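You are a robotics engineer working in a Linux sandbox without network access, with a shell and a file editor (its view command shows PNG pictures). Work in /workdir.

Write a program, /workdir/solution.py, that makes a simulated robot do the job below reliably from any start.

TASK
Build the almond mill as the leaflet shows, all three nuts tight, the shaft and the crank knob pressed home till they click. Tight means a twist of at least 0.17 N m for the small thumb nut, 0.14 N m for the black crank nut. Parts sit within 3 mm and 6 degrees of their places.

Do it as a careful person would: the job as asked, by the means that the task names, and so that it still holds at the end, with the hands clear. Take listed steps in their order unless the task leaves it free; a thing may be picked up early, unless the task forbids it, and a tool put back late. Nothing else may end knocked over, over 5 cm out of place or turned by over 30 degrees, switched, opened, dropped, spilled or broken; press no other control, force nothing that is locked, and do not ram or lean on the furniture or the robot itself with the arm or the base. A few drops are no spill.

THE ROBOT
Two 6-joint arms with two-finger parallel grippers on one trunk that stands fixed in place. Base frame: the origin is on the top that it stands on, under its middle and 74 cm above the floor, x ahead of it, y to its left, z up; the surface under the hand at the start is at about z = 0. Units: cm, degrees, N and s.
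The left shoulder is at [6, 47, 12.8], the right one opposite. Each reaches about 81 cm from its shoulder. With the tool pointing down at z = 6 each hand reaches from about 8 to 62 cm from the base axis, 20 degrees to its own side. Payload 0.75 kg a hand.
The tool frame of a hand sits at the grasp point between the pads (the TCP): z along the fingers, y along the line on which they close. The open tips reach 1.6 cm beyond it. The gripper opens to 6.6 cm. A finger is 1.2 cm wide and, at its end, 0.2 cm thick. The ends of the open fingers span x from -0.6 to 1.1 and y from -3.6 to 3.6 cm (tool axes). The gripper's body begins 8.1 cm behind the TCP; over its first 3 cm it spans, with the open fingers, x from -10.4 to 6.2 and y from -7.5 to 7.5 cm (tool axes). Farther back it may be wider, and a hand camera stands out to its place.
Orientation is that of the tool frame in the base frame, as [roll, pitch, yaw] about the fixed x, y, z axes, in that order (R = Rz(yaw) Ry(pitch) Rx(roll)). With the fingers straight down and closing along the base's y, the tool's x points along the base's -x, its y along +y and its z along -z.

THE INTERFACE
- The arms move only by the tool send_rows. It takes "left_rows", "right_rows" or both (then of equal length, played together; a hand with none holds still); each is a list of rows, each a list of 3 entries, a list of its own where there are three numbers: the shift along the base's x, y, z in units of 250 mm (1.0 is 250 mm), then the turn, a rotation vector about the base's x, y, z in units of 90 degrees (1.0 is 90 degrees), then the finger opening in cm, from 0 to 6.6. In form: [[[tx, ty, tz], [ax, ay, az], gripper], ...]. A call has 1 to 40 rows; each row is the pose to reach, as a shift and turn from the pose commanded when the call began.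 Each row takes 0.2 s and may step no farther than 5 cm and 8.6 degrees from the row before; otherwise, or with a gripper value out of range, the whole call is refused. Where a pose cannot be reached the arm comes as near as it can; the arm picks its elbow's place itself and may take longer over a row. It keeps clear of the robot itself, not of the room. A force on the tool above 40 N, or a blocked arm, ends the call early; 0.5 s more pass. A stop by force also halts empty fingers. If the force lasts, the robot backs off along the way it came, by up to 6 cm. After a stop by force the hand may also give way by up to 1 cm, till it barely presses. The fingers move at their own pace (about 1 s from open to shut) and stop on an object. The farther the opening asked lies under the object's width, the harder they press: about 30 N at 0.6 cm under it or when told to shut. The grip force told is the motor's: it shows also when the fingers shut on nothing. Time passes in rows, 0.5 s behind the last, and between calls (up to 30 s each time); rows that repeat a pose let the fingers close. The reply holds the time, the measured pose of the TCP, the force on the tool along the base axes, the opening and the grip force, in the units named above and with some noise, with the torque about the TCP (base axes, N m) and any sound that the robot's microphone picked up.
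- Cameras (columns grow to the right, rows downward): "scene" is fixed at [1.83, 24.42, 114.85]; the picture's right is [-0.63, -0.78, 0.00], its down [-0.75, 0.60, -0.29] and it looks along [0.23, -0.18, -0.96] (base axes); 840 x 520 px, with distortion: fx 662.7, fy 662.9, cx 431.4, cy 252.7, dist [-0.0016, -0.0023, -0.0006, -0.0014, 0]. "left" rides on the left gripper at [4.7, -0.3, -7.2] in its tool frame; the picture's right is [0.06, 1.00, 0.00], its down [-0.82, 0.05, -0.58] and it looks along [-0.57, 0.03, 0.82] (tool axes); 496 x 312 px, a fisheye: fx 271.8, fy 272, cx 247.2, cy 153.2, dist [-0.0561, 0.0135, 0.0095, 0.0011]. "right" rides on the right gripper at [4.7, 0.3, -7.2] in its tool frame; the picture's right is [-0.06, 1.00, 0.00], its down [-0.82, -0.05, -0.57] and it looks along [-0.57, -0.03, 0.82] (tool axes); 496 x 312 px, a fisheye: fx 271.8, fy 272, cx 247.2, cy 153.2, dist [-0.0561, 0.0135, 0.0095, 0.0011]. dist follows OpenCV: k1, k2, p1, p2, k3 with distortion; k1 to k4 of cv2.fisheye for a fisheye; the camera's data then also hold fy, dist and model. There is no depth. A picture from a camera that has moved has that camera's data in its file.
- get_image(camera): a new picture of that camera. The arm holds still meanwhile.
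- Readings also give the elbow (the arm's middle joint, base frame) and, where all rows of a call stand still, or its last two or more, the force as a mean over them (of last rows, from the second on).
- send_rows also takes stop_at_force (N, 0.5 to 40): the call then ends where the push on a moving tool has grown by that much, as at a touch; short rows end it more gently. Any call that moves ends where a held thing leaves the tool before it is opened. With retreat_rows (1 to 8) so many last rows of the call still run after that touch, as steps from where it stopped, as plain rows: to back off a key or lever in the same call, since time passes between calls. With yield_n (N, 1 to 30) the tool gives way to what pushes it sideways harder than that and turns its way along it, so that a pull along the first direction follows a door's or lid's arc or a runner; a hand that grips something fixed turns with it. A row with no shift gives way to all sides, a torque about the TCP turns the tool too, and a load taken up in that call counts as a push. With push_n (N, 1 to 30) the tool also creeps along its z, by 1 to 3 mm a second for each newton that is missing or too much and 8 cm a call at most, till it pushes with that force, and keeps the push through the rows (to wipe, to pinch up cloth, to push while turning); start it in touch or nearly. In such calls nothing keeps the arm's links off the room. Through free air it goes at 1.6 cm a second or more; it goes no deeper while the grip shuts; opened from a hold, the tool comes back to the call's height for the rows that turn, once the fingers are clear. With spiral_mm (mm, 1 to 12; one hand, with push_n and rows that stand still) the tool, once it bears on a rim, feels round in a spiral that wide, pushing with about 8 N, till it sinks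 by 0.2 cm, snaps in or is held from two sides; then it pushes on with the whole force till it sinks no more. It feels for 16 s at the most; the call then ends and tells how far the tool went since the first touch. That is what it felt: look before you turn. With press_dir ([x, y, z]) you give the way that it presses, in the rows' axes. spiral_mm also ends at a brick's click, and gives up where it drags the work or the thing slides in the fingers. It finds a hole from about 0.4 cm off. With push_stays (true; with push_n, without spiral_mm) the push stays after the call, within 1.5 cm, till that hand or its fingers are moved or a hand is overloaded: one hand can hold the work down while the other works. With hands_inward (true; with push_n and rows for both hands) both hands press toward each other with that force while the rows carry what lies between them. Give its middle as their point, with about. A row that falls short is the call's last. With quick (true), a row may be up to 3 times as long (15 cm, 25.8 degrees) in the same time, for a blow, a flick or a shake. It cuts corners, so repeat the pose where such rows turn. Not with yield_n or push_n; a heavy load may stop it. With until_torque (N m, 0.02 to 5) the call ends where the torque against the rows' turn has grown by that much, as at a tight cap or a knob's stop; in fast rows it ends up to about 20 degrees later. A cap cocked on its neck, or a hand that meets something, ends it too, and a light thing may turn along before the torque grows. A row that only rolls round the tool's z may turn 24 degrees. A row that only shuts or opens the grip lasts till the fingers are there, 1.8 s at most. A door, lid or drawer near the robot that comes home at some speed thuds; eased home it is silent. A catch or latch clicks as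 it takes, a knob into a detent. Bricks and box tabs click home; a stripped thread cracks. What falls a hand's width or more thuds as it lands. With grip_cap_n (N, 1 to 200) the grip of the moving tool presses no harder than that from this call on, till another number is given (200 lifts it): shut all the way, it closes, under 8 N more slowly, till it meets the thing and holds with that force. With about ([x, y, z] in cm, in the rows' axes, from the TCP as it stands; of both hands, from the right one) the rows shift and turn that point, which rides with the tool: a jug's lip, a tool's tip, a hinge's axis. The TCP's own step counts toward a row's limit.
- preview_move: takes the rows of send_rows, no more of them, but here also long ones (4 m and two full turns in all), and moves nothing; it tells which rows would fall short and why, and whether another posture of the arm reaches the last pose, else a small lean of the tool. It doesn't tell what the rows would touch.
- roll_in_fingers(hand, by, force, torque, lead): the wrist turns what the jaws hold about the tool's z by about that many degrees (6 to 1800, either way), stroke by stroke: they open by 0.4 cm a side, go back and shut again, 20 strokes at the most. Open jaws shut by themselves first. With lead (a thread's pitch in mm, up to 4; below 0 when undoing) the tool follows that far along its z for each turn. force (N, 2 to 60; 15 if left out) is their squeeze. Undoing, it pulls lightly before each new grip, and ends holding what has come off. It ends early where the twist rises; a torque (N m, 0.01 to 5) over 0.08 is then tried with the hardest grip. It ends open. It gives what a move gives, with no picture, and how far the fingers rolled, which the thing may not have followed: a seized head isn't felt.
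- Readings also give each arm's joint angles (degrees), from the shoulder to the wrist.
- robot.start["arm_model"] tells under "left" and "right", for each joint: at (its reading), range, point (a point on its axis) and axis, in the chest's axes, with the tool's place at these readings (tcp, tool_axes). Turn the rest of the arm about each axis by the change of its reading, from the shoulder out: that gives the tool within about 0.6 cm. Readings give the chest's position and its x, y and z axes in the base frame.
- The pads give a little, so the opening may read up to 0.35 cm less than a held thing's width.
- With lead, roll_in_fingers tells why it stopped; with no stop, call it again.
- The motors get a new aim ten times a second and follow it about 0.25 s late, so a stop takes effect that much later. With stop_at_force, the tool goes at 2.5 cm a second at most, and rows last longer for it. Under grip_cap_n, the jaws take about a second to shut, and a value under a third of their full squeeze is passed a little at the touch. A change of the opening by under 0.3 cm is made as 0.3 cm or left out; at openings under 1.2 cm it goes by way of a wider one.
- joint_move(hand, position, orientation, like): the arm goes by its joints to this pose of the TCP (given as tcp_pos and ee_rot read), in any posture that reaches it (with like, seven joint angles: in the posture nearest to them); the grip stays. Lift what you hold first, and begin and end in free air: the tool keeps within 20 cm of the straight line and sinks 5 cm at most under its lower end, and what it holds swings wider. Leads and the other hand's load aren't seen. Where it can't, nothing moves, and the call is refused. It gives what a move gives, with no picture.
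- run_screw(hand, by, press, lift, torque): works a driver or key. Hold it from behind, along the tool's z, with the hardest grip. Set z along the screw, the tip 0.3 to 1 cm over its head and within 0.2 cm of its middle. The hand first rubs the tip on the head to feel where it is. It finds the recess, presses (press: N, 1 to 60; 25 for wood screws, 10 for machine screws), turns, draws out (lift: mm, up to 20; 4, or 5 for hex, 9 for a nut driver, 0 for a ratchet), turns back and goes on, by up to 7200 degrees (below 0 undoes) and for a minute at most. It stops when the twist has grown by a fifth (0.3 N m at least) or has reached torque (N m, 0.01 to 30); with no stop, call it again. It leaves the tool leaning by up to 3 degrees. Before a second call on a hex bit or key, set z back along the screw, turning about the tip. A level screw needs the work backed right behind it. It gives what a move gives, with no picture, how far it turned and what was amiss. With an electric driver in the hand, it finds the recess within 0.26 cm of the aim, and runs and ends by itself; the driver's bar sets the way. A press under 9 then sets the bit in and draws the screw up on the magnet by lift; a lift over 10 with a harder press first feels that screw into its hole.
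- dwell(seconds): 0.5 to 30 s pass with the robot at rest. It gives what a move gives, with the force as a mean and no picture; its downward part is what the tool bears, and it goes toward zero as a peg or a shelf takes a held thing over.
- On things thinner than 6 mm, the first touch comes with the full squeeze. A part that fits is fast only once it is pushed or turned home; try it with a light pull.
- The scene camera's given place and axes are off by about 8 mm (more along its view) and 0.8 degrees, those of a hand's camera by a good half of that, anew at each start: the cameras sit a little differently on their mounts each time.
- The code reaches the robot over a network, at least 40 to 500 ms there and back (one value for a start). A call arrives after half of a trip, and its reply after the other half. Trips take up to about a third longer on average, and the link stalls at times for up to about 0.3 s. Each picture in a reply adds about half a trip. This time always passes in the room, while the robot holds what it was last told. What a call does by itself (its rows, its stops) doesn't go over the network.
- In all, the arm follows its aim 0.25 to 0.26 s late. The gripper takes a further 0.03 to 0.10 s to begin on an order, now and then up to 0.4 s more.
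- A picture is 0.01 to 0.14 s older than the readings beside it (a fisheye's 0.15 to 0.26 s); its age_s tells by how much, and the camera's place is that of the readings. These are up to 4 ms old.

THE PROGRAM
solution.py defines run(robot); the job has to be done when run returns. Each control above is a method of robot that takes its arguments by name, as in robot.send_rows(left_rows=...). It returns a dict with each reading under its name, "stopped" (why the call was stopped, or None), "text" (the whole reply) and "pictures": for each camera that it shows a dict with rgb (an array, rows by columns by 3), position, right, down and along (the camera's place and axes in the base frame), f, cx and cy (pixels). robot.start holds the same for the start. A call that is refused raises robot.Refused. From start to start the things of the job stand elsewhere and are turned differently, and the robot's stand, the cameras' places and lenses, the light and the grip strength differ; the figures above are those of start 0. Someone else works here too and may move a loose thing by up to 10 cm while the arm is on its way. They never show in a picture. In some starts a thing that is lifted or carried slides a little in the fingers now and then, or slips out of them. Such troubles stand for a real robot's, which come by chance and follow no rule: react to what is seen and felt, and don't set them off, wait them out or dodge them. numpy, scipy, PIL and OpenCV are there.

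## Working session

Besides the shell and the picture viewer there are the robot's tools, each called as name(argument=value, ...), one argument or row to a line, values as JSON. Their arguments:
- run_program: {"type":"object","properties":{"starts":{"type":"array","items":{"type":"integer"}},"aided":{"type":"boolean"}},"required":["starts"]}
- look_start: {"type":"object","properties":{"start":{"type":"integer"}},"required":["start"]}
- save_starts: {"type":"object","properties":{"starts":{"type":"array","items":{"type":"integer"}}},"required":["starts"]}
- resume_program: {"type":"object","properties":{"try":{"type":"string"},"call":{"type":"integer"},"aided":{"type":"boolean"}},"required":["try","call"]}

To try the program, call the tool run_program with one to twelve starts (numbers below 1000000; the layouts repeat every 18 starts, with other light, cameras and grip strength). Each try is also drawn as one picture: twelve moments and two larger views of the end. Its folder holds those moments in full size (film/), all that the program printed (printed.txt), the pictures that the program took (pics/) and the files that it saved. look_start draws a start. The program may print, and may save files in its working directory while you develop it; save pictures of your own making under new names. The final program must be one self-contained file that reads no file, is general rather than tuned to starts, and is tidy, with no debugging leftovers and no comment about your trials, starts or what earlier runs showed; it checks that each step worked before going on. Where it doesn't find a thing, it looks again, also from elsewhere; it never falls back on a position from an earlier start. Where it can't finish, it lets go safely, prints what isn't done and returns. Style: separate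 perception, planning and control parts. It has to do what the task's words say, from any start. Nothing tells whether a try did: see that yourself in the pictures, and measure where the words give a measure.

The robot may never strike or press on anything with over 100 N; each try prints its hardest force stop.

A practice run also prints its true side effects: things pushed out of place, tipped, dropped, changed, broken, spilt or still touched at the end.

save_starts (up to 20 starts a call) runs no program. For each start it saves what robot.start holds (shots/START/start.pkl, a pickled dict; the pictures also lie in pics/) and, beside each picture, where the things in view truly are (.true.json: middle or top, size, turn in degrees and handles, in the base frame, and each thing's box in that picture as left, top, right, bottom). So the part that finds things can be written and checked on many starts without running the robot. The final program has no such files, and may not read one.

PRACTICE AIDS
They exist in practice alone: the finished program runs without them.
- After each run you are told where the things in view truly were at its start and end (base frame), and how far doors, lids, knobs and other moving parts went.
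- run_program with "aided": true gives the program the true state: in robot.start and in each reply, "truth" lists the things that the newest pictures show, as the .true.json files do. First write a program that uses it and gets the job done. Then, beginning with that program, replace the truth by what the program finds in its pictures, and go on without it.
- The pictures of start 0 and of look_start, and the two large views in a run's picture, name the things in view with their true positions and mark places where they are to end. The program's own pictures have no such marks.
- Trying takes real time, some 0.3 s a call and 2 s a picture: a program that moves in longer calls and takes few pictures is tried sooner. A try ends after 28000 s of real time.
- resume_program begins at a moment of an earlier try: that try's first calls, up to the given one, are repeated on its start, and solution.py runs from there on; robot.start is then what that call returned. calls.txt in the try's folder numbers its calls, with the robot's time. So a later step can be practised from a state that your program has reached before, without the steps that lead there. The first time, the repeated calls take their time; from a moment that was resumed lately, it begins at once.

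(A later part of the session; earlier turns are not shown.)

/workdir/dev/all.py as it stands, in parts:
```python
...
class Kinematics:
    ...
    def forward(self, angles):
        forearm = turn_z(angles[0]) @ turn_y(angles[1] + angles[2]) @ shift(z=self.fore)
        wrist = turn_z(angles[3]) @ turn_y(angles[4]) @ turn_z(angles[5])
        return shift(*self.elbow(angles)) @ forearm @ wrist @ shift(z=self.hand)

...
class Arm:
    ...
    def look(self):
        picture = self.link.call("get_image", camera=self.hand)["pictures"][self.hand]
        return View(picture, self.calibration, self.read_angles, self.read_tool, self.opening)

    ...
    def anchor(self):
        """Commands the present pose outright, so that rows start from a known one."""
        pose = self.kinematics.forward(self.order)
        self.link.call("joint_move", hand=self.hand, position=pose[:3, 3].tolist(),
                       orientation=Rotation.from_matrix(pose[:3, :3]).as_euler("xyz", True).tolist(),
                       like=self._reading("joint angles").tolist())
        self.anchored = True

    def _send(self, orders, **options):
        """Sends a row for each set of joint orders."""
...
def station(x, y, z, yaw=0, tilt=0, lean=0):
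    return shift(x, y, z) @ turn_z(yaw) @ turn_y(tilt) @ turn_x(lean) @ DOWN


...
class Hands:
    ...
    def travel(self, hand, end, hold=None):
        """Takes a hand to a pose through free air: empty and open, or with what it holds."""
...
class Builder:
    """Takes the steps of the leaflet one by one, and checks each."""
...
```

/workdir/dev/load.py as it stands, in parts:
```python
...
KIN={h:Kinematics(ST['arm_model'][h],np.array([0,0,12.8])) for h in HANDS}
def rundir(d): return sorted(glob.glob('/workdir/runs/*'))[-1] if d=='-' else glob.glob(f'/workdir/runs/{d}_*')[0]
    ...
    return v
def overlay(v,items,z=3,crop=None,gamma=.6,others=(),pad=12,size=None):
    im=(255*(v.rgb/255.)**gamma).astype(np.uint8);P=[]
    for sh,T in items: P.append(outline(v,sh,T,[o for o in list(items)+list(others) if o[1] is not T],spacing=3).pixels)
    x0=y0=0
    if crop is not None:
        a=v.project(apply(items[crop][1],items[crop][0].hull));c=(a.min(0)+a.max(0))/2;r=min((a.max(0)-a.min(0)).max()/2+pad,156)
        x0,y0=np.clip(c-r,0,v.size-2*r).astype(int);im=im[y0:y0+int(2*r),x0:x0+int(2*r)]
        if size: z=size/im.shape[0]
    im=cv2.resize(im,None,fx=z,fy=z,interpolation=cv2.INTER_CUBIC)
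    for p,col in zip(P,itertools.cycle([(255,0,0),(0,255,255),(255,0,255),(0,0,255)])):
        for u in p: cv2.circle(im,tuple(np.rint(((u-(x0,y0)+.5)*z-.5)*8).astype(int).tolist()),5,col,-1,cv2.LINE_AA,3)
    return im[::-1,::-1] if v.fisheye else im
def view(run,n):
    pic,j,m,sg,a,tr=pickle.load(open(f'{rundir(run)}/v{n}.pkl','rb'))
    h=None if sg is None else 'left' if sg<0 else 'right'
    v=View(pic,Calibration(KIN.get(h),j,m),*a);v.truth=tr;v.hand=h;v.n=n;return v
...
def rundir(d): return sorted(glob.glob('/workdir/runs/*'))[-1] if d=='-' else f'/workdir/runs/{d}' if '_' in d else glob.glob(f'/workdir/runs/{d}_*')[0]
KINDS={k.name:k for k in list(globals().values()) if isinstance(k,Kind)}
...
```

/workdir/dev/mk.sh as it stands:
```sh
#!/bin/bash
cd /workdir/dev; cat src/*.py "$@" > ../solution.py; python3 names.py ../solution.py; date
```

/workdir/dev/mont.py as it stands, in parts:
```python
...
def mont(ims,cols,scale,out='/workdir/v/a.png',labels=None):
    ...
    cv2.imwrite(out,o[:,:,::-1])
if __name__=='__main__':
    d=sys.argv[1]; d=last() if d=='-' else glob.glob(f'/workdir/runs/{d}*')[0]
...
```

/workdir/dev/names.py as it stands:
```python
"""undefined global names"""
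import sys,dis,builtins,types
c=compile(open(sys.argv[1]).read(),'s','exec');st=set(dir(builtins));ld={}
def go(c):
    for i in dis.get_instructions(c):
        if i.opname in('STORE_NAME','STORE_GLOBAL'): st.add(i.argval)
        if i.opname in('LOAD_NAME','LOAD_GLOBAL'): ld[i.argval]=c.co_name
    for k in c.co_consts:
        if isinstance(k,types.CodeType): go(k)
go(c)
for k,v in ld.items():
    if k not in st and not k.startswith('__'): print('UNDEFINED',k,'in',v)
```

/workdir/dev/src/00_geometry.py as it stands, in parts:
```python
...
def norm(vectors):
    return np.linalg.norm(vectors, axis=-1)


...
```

```bash
cd /workdir/dev; cat > vm.py <<'E'
from load import *
def marks(run):
    f=open(rundir(run)+'/marks.pkl','rb');M=[]
    try:
        while 1: M.append(pickle.load(f))
    except EOFError: return M
if __name__=='__main__':
    # vm.py run:n,n,.. [z=1.5] [cols=2] [crop=idx] [raw=1]
    o=dict(a.split('=') for a in sys.argv[1:] if '=' in a);ims=[]
    for a in sys.argv[1:]:
        if '=' in a: continue
        run,ns=a.split(':');M=marks(run)
        for n in map(int,ns.split(',')):
            v=view(run,n);it=[(KINDS[k].shape,p) for m,k,p in M if m==n]
            kw=dict(crop=int(o['crop']),size=int(o.get('size',500)),pad=int(o.get('pad',20))) if 'crop' in o else dict(z=float(o.get('z',1.5)))
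            im=np.ascontiguousarray(overlay(v,it,draw='raw' not in o,**kw));cv2.putText(im,f'{run[4:]}:{n}',(4,14),0,.45,(255,255,0),1);ims.append(im)
    mont(ims,int(o.get('cols',2)),1)
E
python3 - <<'E'
s=open('/workdir/dev/load.py').read()
s=s.replace("pad=12,size=None):","pad=12,size=None,draw=True):").replace("for p,col in zip(P,itertools","for p,col in zip(P if draw else [],itertools")
open('/workdir/dev/load.py','w').write(s)
E
cat mont.py; python3 vm.py 024_start1:47,55,58,83
```

```text
import sys,pickle,cv2,numpy as np,glob,os
def last(): return sorted(glob.glob('/workdir/runs/*'))[-1]
def mont(ims,cols,scale,out='/workdir/v/a.png',labels=None):
    ims=[cv2.resize(i,None,fx=scale,fy=scale,interpolation=cv2.INTER_CUBIC if scale>=1 else cv2.INTER_AREA) for i in ims]
    h=max(i.shape[0] for i in ims);w=max(i.shape[1] for i in ims)
    rows=(len(ims)+cols-1)//cols
    o=np.zeros((rows*h,cols*w,3),np.uint8)
    for k,i in enumerate(ims):
        y,x=k//cols*h,k%cols*w
        o[y:y+i.shape[0],x:x+i.shape[1]]=i
        if labels: cv2.putText(o,str(labels[k]),(x+3,y+14),0,.5,(255,255,0),1)
    cv2.imwrite(out,o[:,:,::-1])
if __name__=='__main__':
    d=sys.argv[1]; d=last() if d=='-' else glob.glob(f'/workdir/runs/{d}*')[0]
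    ims=[pickle.load(open(f'{d}/{n}.pkl','rb'))['pic']['rgb'][::-1,::-1] for n in sys.argv[5:]]
    g=float(sys.argv[4]); ims=[(255*(i/255.)**g).astype(np.uint8) for i in ims]
    mont(ims,int(sys.argv[2]),float(sys.argv[3]),labels=sys.argv[5:])
```

View /workdir/v/a.png

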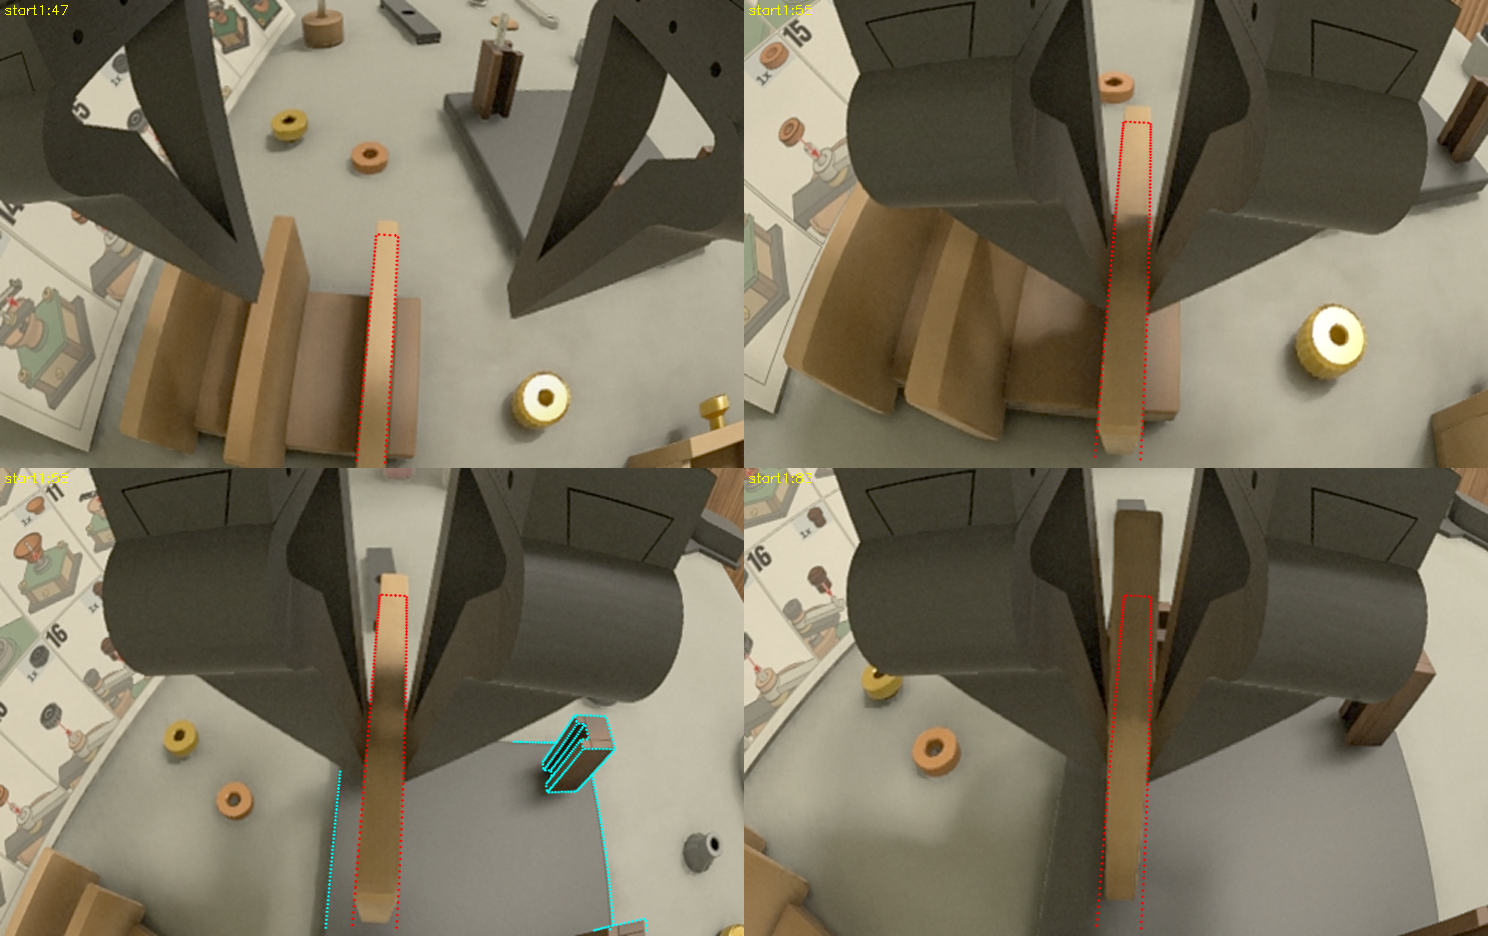

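```bash
cd /workdir/dev; ls ../runs/024_start2 | grep -v '^v' ; sed -n 58,64p ../runs/024_start2/calls.txt | cut -c1-600; cat servo2.py | head -60; cat > t.py <<'E'
from load import *
ims=[]
for run,n,(x0,y0,x1,y1) in [('024_start1',47,(70,130,290,312)),('024_start1',55,(15,120,300,312))]:
    v=view(run,n);im=(255*(v.rgb[::-1,::-1]/255.)**.55).astype(np.uint8)[y0:y1,x0:x1];ims.append(im)
mont(ims,2,3.3)
E
python3 t.py
```

```text
calls.txt
film
film.png
log.txt
marks.pkl
pics
printed.txt
solution.py
state_00_45.pkl
state_01_135.pkl
state_02_174.pkl
58 149.3 s send_rows
59 150.6 s send_rows
60 152.0 s send_rows
61 153.3 s send_rows
62 154.7 s send_rows
63 156.1 s send_rows
64 157.4 s send_rows
from load import *
def jac(K,q):
    P=K.forward(q);return np.array([np.r_[(K.forward(q+e*.01)-P)[:3,3]/100,np.radians(rotation_between(P,K.forward(q+e*.01)))]/np.radians(.01) for e in np.eye(6)])
def data(s,h):
    R=pickle.load(open(f'/workdir/runs/012_start{s}/servo.pkl','rb'));st=pickle.load(open(f'/workdir/shots/{s}/start.pkl','rb'))
    K=Kinematics(st['arm_model'][h],np.array([0,0,12.8]))
    a=np.array([r[h]['aim'] for r in R]);q=np.array([r[h]['q'] for r in R]);p=np.array([r[h]['p'] for r in R])
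    res=p-np.array([K.forward(x)[:3,3] for x in q])
    tau=np.array([jac(K,r[h]['q'])@np.r_[r[h]['F'],r[h]['T']] for r in R])
    return a,q,tau,res,np.array([r['n'] for r in R]),np.array([r['t'] for r in R])
def scat(x,y,rx,ry,c=None):
    im=np.full((250,250,3),255,np.uint8);im[125]=200;im[:,125]=200;im[0]=0;im[:,0]=0
    for k,(u,v) in enumerate(zip(x,y)): cv2.circle(im,(int(125+u/rx*125),int(125-v/ry*125)),2,(0,0,200) if c is None or not c[k] else (220,0,0),-1)
    return im
if __name__=='__main__':
  ims=[]
  for s in range(4):
    for h in HANDS:
        a,q,tau,res,n,t=data(s,h);out=[]
        for j in range(6):
            e=a[1:,j]-q[:-1,j];dq=np.diff(q[:,j])
            f=lambda x:(e-x[0])-np.clip(e-x[0],-x[1],x[1])*(1-x[2])-dq
            r=least_squares(f,[np.median(e),.3,.05],loss='soft_l1',f_scale=.1);lag=a[:,j]-q[:,j];k=np.polyfit(lag,tau[:,j],1)
            out.append('c%5.2f p%.2f cr%.2f r%.2f k%4.0f n%.2f'%(*r.x,r.fun.std(),k[0]*57.3,(np.polyval(k,lag)-tau[:,j]).std()/abs(k[0])))
        print(s,h[0],res.std(0),' | '.join(out))
        if h=='left' and s<2:
            ims+=[scat(a[1:,j]-q[:-1,j],np.diff(q[:,j])+np.random.uniform(-.02,.02,149),1.6,1.2,n[1:]==1) for j in range(6)]+[scat(a[:,j]-q[:,j],tau[:,j],1.6,[1.5,4,3,1,1,.3][j]) for j in range(6)]
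  mont(ims,6,1)
```

View /workdir/v/a.png

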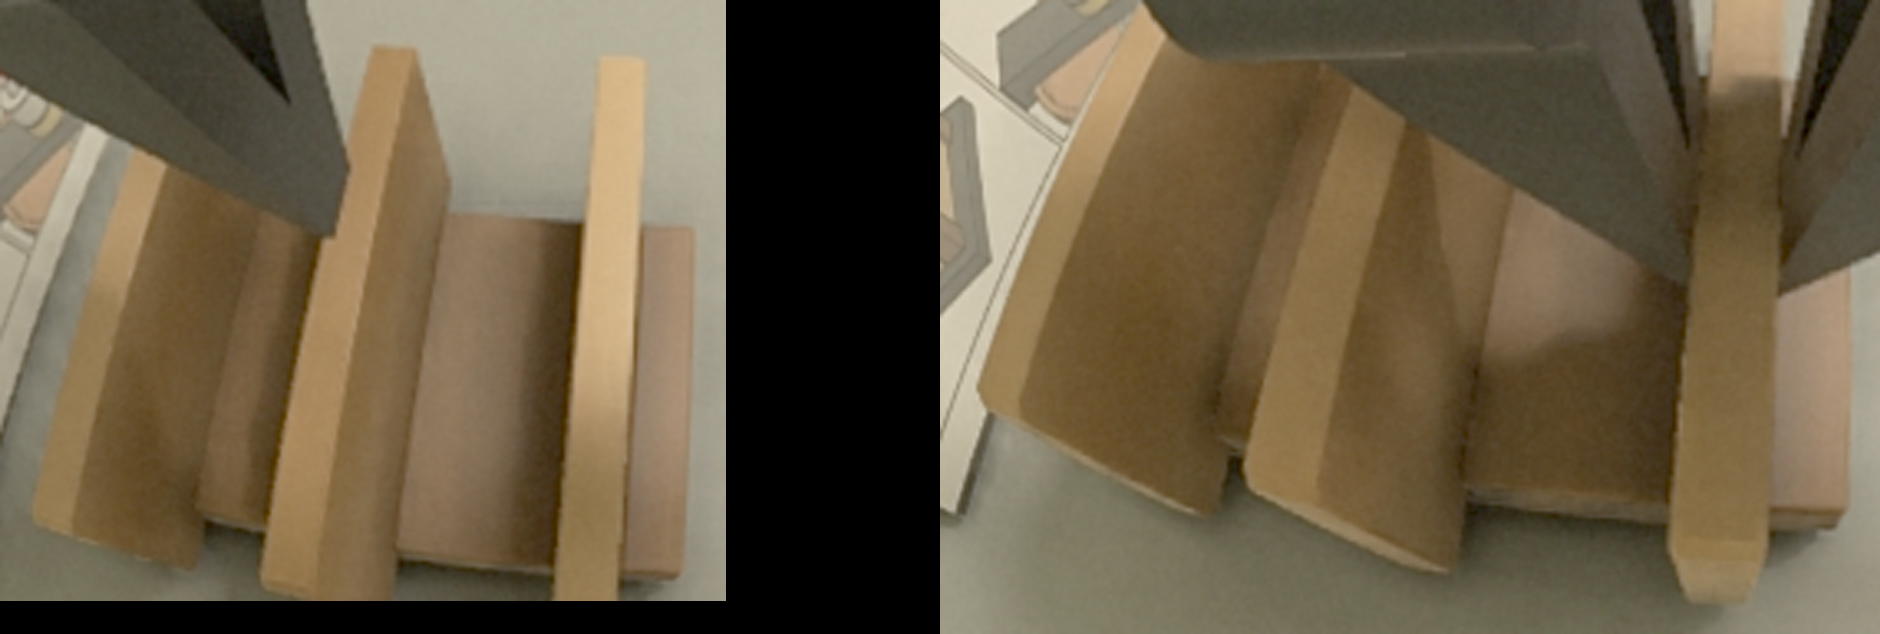

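```bash
cd /workdir/dev; cat > x7.py <<'E'

def run(robot):
    b=Builder(robot);arm=b.hands.arms['left'];b.hands.away=set()
    b.hands.travel('left',station(34,16,20,-45))
    R={}
    def rec(tag):
        r=b.link.readings;R.setdefault(tag,[]).append(dict(order=arm.order.copy(),q=arm.read_angles,p=np.array(r['left_tcp_pos']),rot=np.array(r['left_ee_rot']),el=np.array(r['left_elbow']),t=r['time_s'],F=r['left_wrist_force'],T=r['left_ft_torque']))
        _pk.dump(R,open('servo.pkl','wb'))
    E=np.eye(6)
    def series(tag,j,step,mode,n=10):
        rec(tag)
        for s in [1]*n+[-1]*n:
            o=arm.order+E[j]*step*s
            if mode=='plain': arm._send([o,o])
            elif mode=='wig': arm._send([o+E[5]*4,o,o])
            else: arm.order=o;arm.anchor()
            rec(tag)
    k=int(_os.getcwd().split('start')[1])%4
    if k==0:
        for m in('plain','wig','joint'): series('pitch_'+m,4,.06,m)
    if k==1:
        series('twist_plain',5,.1,'plain');series('roll_wig',3,.06,'wig');series('waist_wig',0,.1,'wig')
    if k==2:
        series('sh_wig',1,.1,'wig',14);series('el_wig',2,.1,'wig',14)
    if k==3:
        for j in range(6):
            for s in (1,-1):
                o=arm.order.copy();a=E[j]*s*(2 if j<3 else 4)
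                arm._send([o+a/2,o+a,o+a,o+a*.6,o+a*.3,o+E[5]*3*(j<5),o,o,o,o]);arm.look()
E
./mk.sh harness.py x7.py
```

```text
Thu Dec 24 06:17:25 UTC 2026
```

run_program(
  starts=[0,1,2,3,18,19,20,21],
  aided=true,
)

```text
start 0: the program ran to its end; ended at 72 s after 62 calls; force stops 0; side effects: none; picture: runs/025_start0/film.png
truly, at the start (base frame, cm): mill base middle [35.1, 9.7, 4.5], turned -81.0 degrees; side panel middle [40.6, 26.5, 2.9], turned -90.0 degrees; side panel middle [44.6, 26.5, 2.9], turned -90.0 degrees; side panel middle [48.6, 26.5, 2.9], turned -90.0 degrees; meal drawer middle [14.6, 11.1, 2.4], turned -176.0 degrees; green deck plate middle [44.7, 48.4, 1.1], turned -112.0 degrees; cone burr middle [42.8, -15.3, 1.1], turned -162.0 degrees; ring burr middle [15.8, -8.7, 1.1], turned -176.0 degrees; feed worm middle [24.7, -25.8, 1.1], turned -54.0 degrees; copper hopper middle [53.8, -20.3, 2.4], turned 97.0 degrees; black bridge middle [39.4, -25.7, 0.7], turned 146.0 degrees; brass bush middle [49.2, 7.3, 0.8], turned 128.0 degrees; mill crank middle [13.9, -1.2, 1.1], turned 178.0 degrees; copper spacer middle [18.5, -27.5, 0.4], turned 46.0 degrees; small thumb nut middle [12.6, 36.4, 0.8], turned -168.0 degrees; small thumb nut middle [22.8, 31.7, 0.8], turned -32.0 degrees
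truly, at the end (base frame, cm): mill base middle [35.1, 9.7, 4.5], turned -81.0 degrees; side panel middle [40.6, 26.5, 2.9], turned -90.0 degrees; side panel middle [44.6, 26.5, 2.9], turned -90.0 degrees; side panel middle [48.6, 26.5, 2.9], turned -90.0 degrees; meal drawer middle [14.6, 11.1, 2.4], turned -176.0 degrees; green deck plate middle [44.7, 48.4, 1.1], turned -112.0 degrees; cone burr middle [42.8, -15.3, 1.1], turned -162.0 degrees; ring burr middle [15.8, -8.7, 1.1], turned -176.0 degrees; feed worm middle [24.7, -25.8, 1.1], turned -54.0 degrees; copper hopper middle [53.8, -20.3, 2.4], turned 97.0 degrees; black bridge middle [39.4, -25.7, 0.7], turned 146.0 degrees; brass bush middle [49.2, 7.3, 0.8], turned 128.0 degrees; mill crank middle [13.9, -1.2, 1.1], turned 178.0 degrees; copper spacer middle [18.5, -27.5, 0.4], turned 46.0 degrees; small thumb nut middle [12.6, 36.4, 0.8], turned -168.0 degrees; small thumb nut middle [22.8, 31.7, 0.8], turned -32.0 degrees

start 1: the program ran to its end; ended at 71 s after 62 calls; force stops 0; side effects: none; picture: runs/025_start1/film.png
truly, at the start (base frame, cm): mill base middle [27.8, 12.8, 4.5], turned -75.0 degrees; side panel middle [40.6, 26.5, 2.9], turned -90.0 degrees; side panel middle [44.6, 26.5, 2.9], turned -90.0 degrees; side panel middle [48.6, 26.5, 2.9], turned -90.0 degrees; meal drawer middle [24.4, 35.3, 2.4], turned 2.0 degrees; green deck plate middle [45.1, 49.9, 1.1], turned -162.0 degrees; cone burr middle [11.3, 8.7, 1.1], turned -105.0 degrees; ring burr middle [20.5, -3.9, 1.1], turned -61.0 degrees; feed worm middle [31.2, -16.0, 1.1], turned -91.0 degrees; copper hopper middle [54.1, -21.6, 2.4], turned 99.0 degrees; black bridge middle [39.8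, -8.1, 0.7], turned 112.0 degrees; brass bush middle [47.4, 11.1, 0.8], turned 48.0 degrees; mill crank middle [24.0, -15.9, 1.1], turned -75.0 degrees; copper spacer middle [42.0, 13.3, 0.4], turned -62.0 degrees; small thumb nut middle [33.6, 27.7, 0.8], turned 126.0 degrees; small thumb nut middle [7.9, 15.0, 0.8], turned 90.0 degrees
truly, at the end (base frame, cm): mill base middle [27.8, 12.8, 4.5], turned -75.0 degrees; side panel middle [40.6, 26.5, 2.9], turned -90.0 degrees; side panel middle [44.6, 26.5, 2.9], turned -90.0 degrees; side panel middle [48.6, 26.5, 2.9], turned -90.0 degrees; meal drawer middle [24.4, 35.3, 2.4], turned 2.0 degrees; green deck plate middle [45.1, 49.9, 1.1], turned -162.0 degrees; cone burr middle [11.3, 8.7, 1.1], turned -105.0 degrees; ring burr middle [20.5, -3.9, 1.1], turned -61.0 degrees; feed worm middle [31.2, -16.0, 1.1], turned -91.0 degrees; copper hopper middle [54.1, -21.6, 2.4], turned 99.0 degrees; black bridge middle [39.8, -8.1, 0.7], turned 112.0 degrees; brass bush middle [47.4, 11.1, 0.8], turned 48.0 degrees; mill crank middle [24.0, -15.9, 1.1], turned -75.0 degrees; copper spacer middle [42.0, 13.3, 0.4], turned -62.0 degrees; small thumb nut middle [33.6, 27.7, 0.8], turned 126.0 degrees; small thumb nut middle [7.9, 15.0, 0.8], turned 90.0 degrees

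start 2: the program ran to its end; ended at 79 s after 58 calls; force stops 0; side effects: none; picture: runs/025_start2/film.png
truly, at the start (base frame, cm): mill base middle [34.6, 10.0, 4.5], turned -90.0 degrees; side panel middle [40.6, 26.5, 2.9], turned -90.0 degrees; side panel middle [44.6, 26.5, 2.9], turned -90.0 degrees; side panel middle [48.6, 26.5, 2.9], turned -90.0 degrees; meal drawer middle [17.4, 17.6, 2.4], turned -96.0 degrees; green deck plate middle [30.9, 42.5, 1.1], turned 41.0 degrees; cone burr middle [62.0, -15.7, 1.1], turned -97.0 degrees; ring burr middle [35.7, -13.4, 1.1], turned -131.0 degrees; feed worm middle [29.8, 28.2, 1.1], turned 140.0 degrees; copper hopper middle [45.5, -16.4, 2.4], turned -90.0 degrees; black bridge middle [23.9, -7.5, 0.7], turned 97.0 degrees; brass bush middle [39.8, -4.4, 0.8], turned -18.0 degrees; mill crank middle [14.8, -19.8, 1.1], turned 49.0 degrees; copper spacer middle [9.9, 8.4, 0.4], turned 90.0 degrees; small thumb nut middle [47.1, 10.3, 0.8], turned 16.0 degrees; small thumb nut middle [47.5, 37.6, 0.8], turned -22.0 degrees
truly, at the end (base frame, cm): mill base middle [34.6, 10.0, 4.5], turned -90.0 degrees; side panel middle [40.6, 26.5, 2.9], turned -90.0 degrees; side panel middle [44.6, 26.5, 2.9], turned -90.0 degrees; side panel middle [48.6, 26.5, 2.9], turned -90.0 degrees; meal drawer middle [17.4, 17.6, 2.4], turned -96.0 degrees; green deck plate middle [30.9, 42.5, 1.1], turned 41.0 degrees; cone burr middle [62.0, -15.7, 1.1], turned -97.0 degrees; ring burr middle [35.7, -13.4, 1.1], turned -131.0 degrees; feed worm middle [29.8, 28.2, 1.1], turned 140.0 degrees; copper hopper middle [45.5, -16.4, 2.4], turned -90.0 degrees; black bridge middle [23.9, -7.5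, 0.7], turned 97.0 degrees; brass bush middle [39.8, -4.4, 0.8], turned -18.0 degrees; mill crank middle [14.8, -19.8, 1.1], turned 49.0 degrees; copper spacer middle [9.9, 8.4, 0.4], turned 90.0 degrees; small thumb nut middle [47.1, 10.3, 0.8], turned 16.0 degrees; small thumb nut middle [47.5, 37.6, 0.8], turned -22.0 degrees

start 3: the program ran to its end; ended at 36 s after 26 calls; force stops 0; side effects: none; picture: runs/025_start3/film.png
truly, at the start (base frame, cm): mill base middle [30.9, 4.2, 4.5], turned -162.0 degrees; side panel middle [35.6, 21.5, 2.9], turned -90.0 degrees; side panel middle [39.6, 21.5, 2.9], turned -90.0 degrees; side panel middle [43.6, 21.5, 2.9], turned -90.0 degrees; meal drawer middle [11.0, 22.2, 2.4], turned -95.0 degrees; green deck plate middle [43.2, 35.1, 1.1], turned -87.0 degrees; cone burr middle [17.4, -0.2, 1.1], turned 30.0 degrees; ring burr middle [10.5, -0.8, 1.1], turned -8.0 degrees; feed worm middle [33.2, -8.8, 1.1], turned 19.0 degrees; copper hopper middle [36.3, -29.9, 2.4], turned -93.0 degrees; black bridge middle [24.3, -31.7, 0.7], turned -111.0 degrees; brass bush middle [8.5, -15.2, 0.8], turned -84.0 degrees; mill crank middle [22.2, -13.5, 1.1], turned -116.0 degrees; copper spacer middle [28.7, -16.2, 0.4], turned 139.0 degrees; small thumb nut middle [4.1, 32.5, 0.8], turned 174.0 degrees; small thumb nut middle [24.6, 21.2, 0.8], turned -159.0 degrees
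truly, at the end (base frame, cm): mill base middle [30.9, 4.2, 4.5], turned -162.0 degrees; side panel middle [35.6, 21.5, 2.9], turned -90.0 degrees; side panel middle [39.6, 21.5, 2.9], turned -90.0 degrees; side panel middle [43.6, 21.5, 2.9], turned -90.0 degrees; meal drawer middle [11.0, 22.2, 2.4], turned -95.0 degrees; green deck plate middle [43.2, 35.1, 1.1], turned -87.0 degrees; cone burr middle [17.4, -0.2, 1.1], turned 30.0 degrees; ring burr middle [10.5, -0.8, 1.1], turned -8.0 degrees; feed worm middle [33.2, -8.8, 1.1], turned 19.0 degrees; copper hopper middle [36.3, -29.9, 2.4], turned -93.0 degrees; black bridge middle [24.3, -31.7, 0.7], turned -111.0 degrees; brass bush middle [8.5, -15.2, 0.8], turned -84.0 degrees; mill crank middle [22.2, -13.5, 1.1], turned -116.0 degrees; copper spacer middle [28.7, -16.2, 0.4], turned 139.0 degrees; small thumb nut middle [4.1, 32.5, 0.8], turned 174.0 degrees; small thumb nut middle [24.6, 21.2, 0.8], turned -159.0 degrees

start 18: the program ran to its end; ended at 77 s after 58 calls; force stops 0; side effects: none; picture: runs/025_start18/film.png
truly, at the start (base frame, cm): mill base middle [35.1, 9.7, 4.5], turned -81.0 degrees; side panel middle [40.6, 26.5, 2.9], turned -90.0 degrees; side panel middle [44.6, 26.5, 2.9], turned -90.0 degrees; side panel middle [48.6, 26.5, 2.9], turned -90.0 degrees; meal drawer middle [14.6, 11.1, 2.4], turned -176.0 degrees; green deck plate middle [44.7, 48.4, 1.1], turned -112.0 degrees; cone burr middle [42.8, -15.3, 1.1], turned -162.0 degrees; ring burr middle [15.8, -8.7, 1.1], turned -176.0 degrees; feed worm middle [24.7, -25.8, 1.1], turned -54.0 degrees; copper hopper middle [53.8, -20.3, 2.4], turned 97.0 degrees; black bridge middle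 [39.4, -25.7, 0.7], turned 146.0 degrees; brass bush middle [49.2, 7.3, 0.8], turned 128.0 degrees; mill crank middle [13.9, -1.2, 1.1], turned 178.0 degrees; copper spacer middle [18.5, -27.5, 0.4], turned 46.0 degrees; small thumb nut middle [12.6, 36.4, 0.8], turned -168.0 degrees; small thumb nut middle [22.8, 31.7, 0.8], turned -32.0 degrees
truly, at the end (base frame, cm): mill base middle [35.1, 9.7, 4.5], turned -81.0 degrees; side panel middle [40.6, 26.5, 2.9], turned -90.0 degrees; side panel middle [44.6, 26.5, 2.9], turned -90.0 degrees; side panel middle [48.6, 26.5, 2.9], turned -90.0 degrees; meal drawer middle [14.6, 11.1, 2.4], turned -176.0 degrees; green deck plate middle [44.7, 48.4, 1.1], turned -112.0 degrees; cone burr middle [42.8, -15.3, 1.1], turned -162.0 degrees; ring burr middle [15.8, -8.7, 1.1], turned -176.0 degrees; feed worm middle [24.7, -25.8, 1.1], turned -54.0 degrees; copper hopper middle [53.8, -20.3, 2.4], turned 97.0 degrees; black bridge middle [39.4, -25.7, 0.7], turned 146.0 degrees; brass bush middle [49.2, 7.3, 0.8], turned 128.0 degrees; mill crank middle [13.9, -1.2, 1.1], turned 178.0 degrees; copper spacer middle [18.5, -27.5, 0.4], turned 46.0 degrees; small thumb nut middle [12.6, 36.4, 0.8], turned -168.0 degrees; small thumb nut middle [22.8, 31.7, 0.8], turned -32.0 degrees

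start 19: the program ran to its end; ended at 38 s after 26 calls; force stops 0; side effects: none; picture: runs/025_start19/film.png
truly, at the start (base frame, cm): mill base middle [27.8, 12.8, 4.5], turned -75.0 degrees; side panel middle [40.6, 26.5, 2.9], turned -90.0 degrees; side panel middle [44.6, 26.5, 2.9], turned -90.0 degrees; side panel middle [48.6, 26.5, 2.9], turned -90.0 degrees; meal drawer middle [24.4, 35.3, 2.4], turned 2.0 degrees; green deck plate middle [45.1, 49.9, 1.1], turned -162.0 degrees; cone burr middle [11.3, 8.7, 1.1], turned -105.0 degrees; ring burr middle [20.5, -3.9, 1.1], turned -61.0 degrees; feed worm middle [31.2, -16.0, 1.1], turned -91.0 degrees; copper hopper middle [54.1, -21.6, 2.4], turned 99.0 degrees; black bridge middle [39.8, -8.1, 0.7], turned 112.0 degrees; brass bush middle [47.4, 11.1, 0.8], turned 48.0 degrees; mill crank middle [24.0, -15.9, 1.1], turned -75.0 degrees; copper spacer middle [42.0, 13.3, 0.4], turned -62.0 degrees; small thumb nut middle [33.6, 27.7, 0.8], turned 126.0 degrees; mill shaft middle [47.6, -3.5, 6.1], turned -90.0 degrees
truly, at the end (base frame, cm): mill base middle [27.8, 12.8, 4.5], turned -75.0 degrees; side panel middle [40.6, 26.5, 2.9], turned -90.0 degrees; side panel middle [44.6, 26.5, 2.9], turned -90.0 degrees; side panel middle [48.6, 26.5, 2.9], turned -90.0 degrees; meal drawer middle [24.4, 35.3, 2.4], turned 2.0 degrees; green deck plate middle [45.1, 49.9, 1.1], turned -162.0 degrees; cone burr middle [11.3, 8.7, 1.1], turned -105.0 degrees; ring burr middle [20.5, -3.9, 1.1], turned -61.0 degrees; feed worm middle [31.2, -16.0, 1.1], turned -91.0 degrees; copper hopper middle [54.1, -21.6, 2.4], turned 99.0 degrees; black bridge middle [39.8, -8.1, 0.7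], turned 112.0 degrees; brass bush middle [47.4, 11.1, 0.8], turned 48.0 degrees; mill crank middle [24.0, -15.9, 1.1], turned -75.0 degrees; copper spacer middle [42.0, 13.3, 0.4], turned -62.0 degrees; small thumb nut middle [33.6, 27.7, 0.8], turned 126.0 degrees; small thumb nut middle [7.9, 15.0, 0.8], turned 90.0 degrees

start 20: the program ran to its end; ended at 65 s after 62 calls; force stops 0; side effects: none; picture: runs/025_start20/film.png
truly, at the start (base frame, cm): mill base middle [34.6, 10.0, 4.5], turned -90.0 degrees; side panel middle [40.6, 26.5, 2.9], turned -90.0 degrees; side panel middle [44.6, 26.5, 2.9], turned -90.0 degrees; side panel middle [48.6, 26.5, 2.9], turned -90.0 degrees; meal drawer middle [17.4, 17.6, 2.4], turned -96.0 degrees; green deck plate middle [30.9, 42.5, 1.1], turned 41.0 degrees; cone burr middle [62.0, -15.7, 1.1], turned -97.0 degrees; ring burr middle [35.7, -13.4, 1.1], turned -131.0 degrees; feed worm middle [29.8, 28.2, 1.1], turned 140.0 degrees; copper hopper middle [45.5, -16.3, 2.4], turned -90.0 degrees; black bridge middle [23.9, -7.5, 0.7], turned 97.0 degrees; brass bush middle [39.8, -4.4, 0.8], turned -17.0 degrees; mill crank middle [14.8, -19.8, 1.1], turned 49.0 degrees; copper spacer middle [9.9, 8.4, 0.4], turned 90.0 degrees; small thumb nut middle [47.1, 10.3, 0.8], turned 16.0 degrees; small thumb nut middle [47.5, 37.6, 0.8], turned -22.0 degrees
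truly, at the end (base frame, cm): mill base middle [34.6, 10.0, 4.5], turned -90.0 degrees; side panel middle [40.6, 26.5, 2.9], turned -90.0 degrees; side panel middle [44.6, 26.5, 2.9], turned -90.0 degrees; side panel middle [48.6, 26.5, 2.9], turned -90.0 degrees; meal drawer middle [17.4, 17.6, 2.4], turned -96.0 degrees; green deck plate middle [30.9, 42.5, 1.1], turned 41.0 degrees; cone burr middle [62.0, -15.7, 1.1], turned -97.0 degrees; ring burr middle [35.7, -13.4, 1.1], turned -131.0 degrees; feed worm middle [29.8, 28.2, 1.1], turned 140.0 degrees; copper hopper middle [45.5, -16.3, 2.4], turned -90.0 degrees; black bridge middle [23.9, -7.5, 0.7], turned 97.0 degrees; brass bush middle [39.8, -4.4, 0.8], turned -17.0 degrees; mill crank middle [14.8, -19.8, 1.1], turned 49.0 degrees; copper spacer middle [9.9, 8.4, 0.4], turned 90.0 degrees; small thumb nut middle [47.1, 10.3, 0.8], turned 16.0 degrees; small thumb nut middle [47.5, 37.6, 0.8], turned -22.0 degrees

start 21: the program ran to its end; ended at 87 s after 62 calls; force stops 0; side effects: none; picture: runs/025_start21/film.png
truly, at the start (base frame, cm): mill base middle [30.9, 4.2, 4.5], turned -162.0 degrees; side panel middle [35.6, 21.5, 2.9], turned -90.0 degrees; side panel middle [39.6, 21.5, 2.9], turned -90.0 degrees; side panel middle [43.6, 21.5, 2.9], turned -90.0 degrees; meal drawer middle [11.0, 22.2, 2.4], turned -95.0 degrees; green deck plate middle [43.2, 35.1, 1.1], turned -87.0 degrees; cone burr middle [17.4, -0.2, 1.1], turned 30.0 degrees; ring burr middle [10.5, -0.8, 1.1], turned -8.0 degrees; feed worm middle [33.2, -8.8, 1.1], turned 19.0 degrees; copper hopper middle [36.3, -29.9, 2.4], turned -93.0 degrees; black bridge middle [24.3, -31.7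, 0.7], turned -111.0 degrees; brass bush middle [8.5, -15.2, 0.8], turned -84.0 degrees; mill crank middle [22.2, -13.5, 1.1], turned -116.0 degrees; copper spacer middle [28.7, -16.1, 0.4], turned 139.0 degrees; small thumb nut middle [4.1, 32.5, 0.8], turned 174.0 degrees; small thumb nut middle [24.6, 21.2, 0.8], turned -159.0 degrees
truly, at the end (base frame, cm): mill base middle [30.9, 4.2, 4.5], turned -162.0 degrees; side panel middle [35.6, 21.5, 2.9], turned -90.0 degrees; side panel middle [39.6, 21.5, 2.9], turned -90.0 degrees; side panel middle [43.6, 21.5, 2.9], turned -90.0 degrees; meal drawer middle [11.0, 22.2, 2.4], turned -95.0 degrees; green deck plate middle [43.2, 35.1, 1.1], turned -87.0 degrees; cone burr middle [17.4, -0.2, 1.1], turned 30.0 degrees; ring burr middle [10.5, -0.8, 1.1], turned -8.0 degrees; feed worm middle [33.2, -8.8, 1.1], turned 19.0 degrees; copper hopper middle [36.3, -29.9, 2.4], turned -93.0 degrees; black bridge middle [24.3, -31.7, 0.7], turned -111.0 degrees; brass bush middle [8.5, -15.2, 0.8], turned -84.0 degrees; mill crank middle [22.2, -13.5, 1.1], turned -116.0 degrees; copper spacer middle [28.7, -16.1, 0.4], turned 139.0 degrees; small thumb nut middle [4.1, 32.5, 0.8], turned 174.0 degrees; small thumb nut middle [24.6, 21.2, 0.8], turned -159.0 degrees
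```

```bash
cd /workdir/dev; cat > t.py <<'E'
from load import *
K=KIN['left']
J=dict(pitch=4,twist=5,roll=3,waist=0,sh=1,el=2)
for s in (0,20,1,21,2,18):
    R=pickle.load(open(f'/workdir/runs/025_start{s}/servo.pkl','rb'))
    for tag,r in R.items():
        j=J[tag.split('_')[0]];q0=r[0]['q'];d=(K.forward(q0+.01*np.eye(6)[j])-K.forward(q0))[:3,3]/.01
        p=np.array([x['p'] for x in r]);p-=p[0];o=np.array([x['order'][j] for x in r]);o-=o[0]
        if j==5: a=np.array([x['q'][5] for x in r])-q0[5];res=p
        else: a=p@d/(d@d);res=p-np.outer(a,d)
        print(s,tag,'cm/deg %.2f'%norm(d),' '.join('%d'%round(100*x) for x in a),'| off %.2f'%np.abs(res).max())
E
python3 t.py
```

```text
0 pitch_plain cm/deg 0.35 0 4 8 10 11 15 27 31 56 98 98 98 98 98 98 88 88 88 80 75 74 | off 0.17
0 pitch_wig cm/deg 0.35 0 -13 6 -18 -12 -2 12 27 29 29 43 39 31 33 1 5 3 3 3 5 -21 | off 0.17
0 pitch_joint cm/deg 0.35 0 0 0 2 4 4 55 57 55 55 55 57 57 57 57 55 55 51 -14 -12 -10 | off 0.05
20 pitch_plain cm/deg 0.35 0 -2 -8 -1 -7 -8 0 0 2 -4 -4 -2 -4 -4 -4 -6 -6 4 2 -37 -39 | off 0.11
20 pitch_wig cm/deg 0.35 0 -26 -15 -3 -11 5 18 37 33 38 53 16 28 43 17 22 11 13 4 -45 -46 | off 0.07
20 pitch_joint cm/deg 0.35 0 4 2 6 8 10 60 59 59 59 63 63 63 63 63 63 63 63 63 61 2 | off 0.05
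1 twist_plain cm/deg 0.00 0 20 20 20 70 70 70 70 70 120 120 120 120 120 120 120 100 100 100 100 50 | off 0.17
1 roll_wig cm/deg 0.35 0 5 42 49 42 46 52 59 64 72 87 76 83 74 63 54 40 51 39 43 45 | off 0.12
1 waist_wig cm/deg 0.73 0 -6 -6 -2 5 13 31 33 37 55 58 61 58 55 67 59 57 70 52 47 41 | off 0.10
21 twist_plain cm/deg 0.00 0 20 60 60 60 60 60 70 100 100 100 100 100 100 100 100 100 80 80 80 80 | off 0.24
21 roll_wig cm/deg 0.35 0 9 13 12 12 14 22 30 35 37 39 41 40 44 44 45 43 40 16 17 19 | off 0.15
21 waist_wig cm/deg 0.73 0 0 -1 1 2 7 18 30 39 57 66 67 67 67 67 67 66 59 52 28 26 | off 0.11
2 sh_wig cm/deg 0.74 0 0 23 24 25 35 44 75 77 79 95 97 110 112 134 134 134 134 133 133 133 131 131 127 116 109 105 97 93 | off 0.25
2 el_wig cm/deg 0.64 0 -4 -11 -10 1 19 21 23 44 48 59 70 70 87 87 88 89 95 90 78 74 69 60 46 37 29 21 5 7 | off 0.19
18 sh_wig cm/deg 0.74 0 10 20 22 61 65 66 68 98 98 99 101 133 138 139 141 142 142 142 143 143 139 139 138 135 132 129 115 114 | off 0.24
18 el_wig cm/deg 0.64 0 -1 9 11 13 26 41 39 42 44 45 50 78 89 106 109 107 100 97 90 86 83 66 59 52 45 38 26 7 | off 0.27
```

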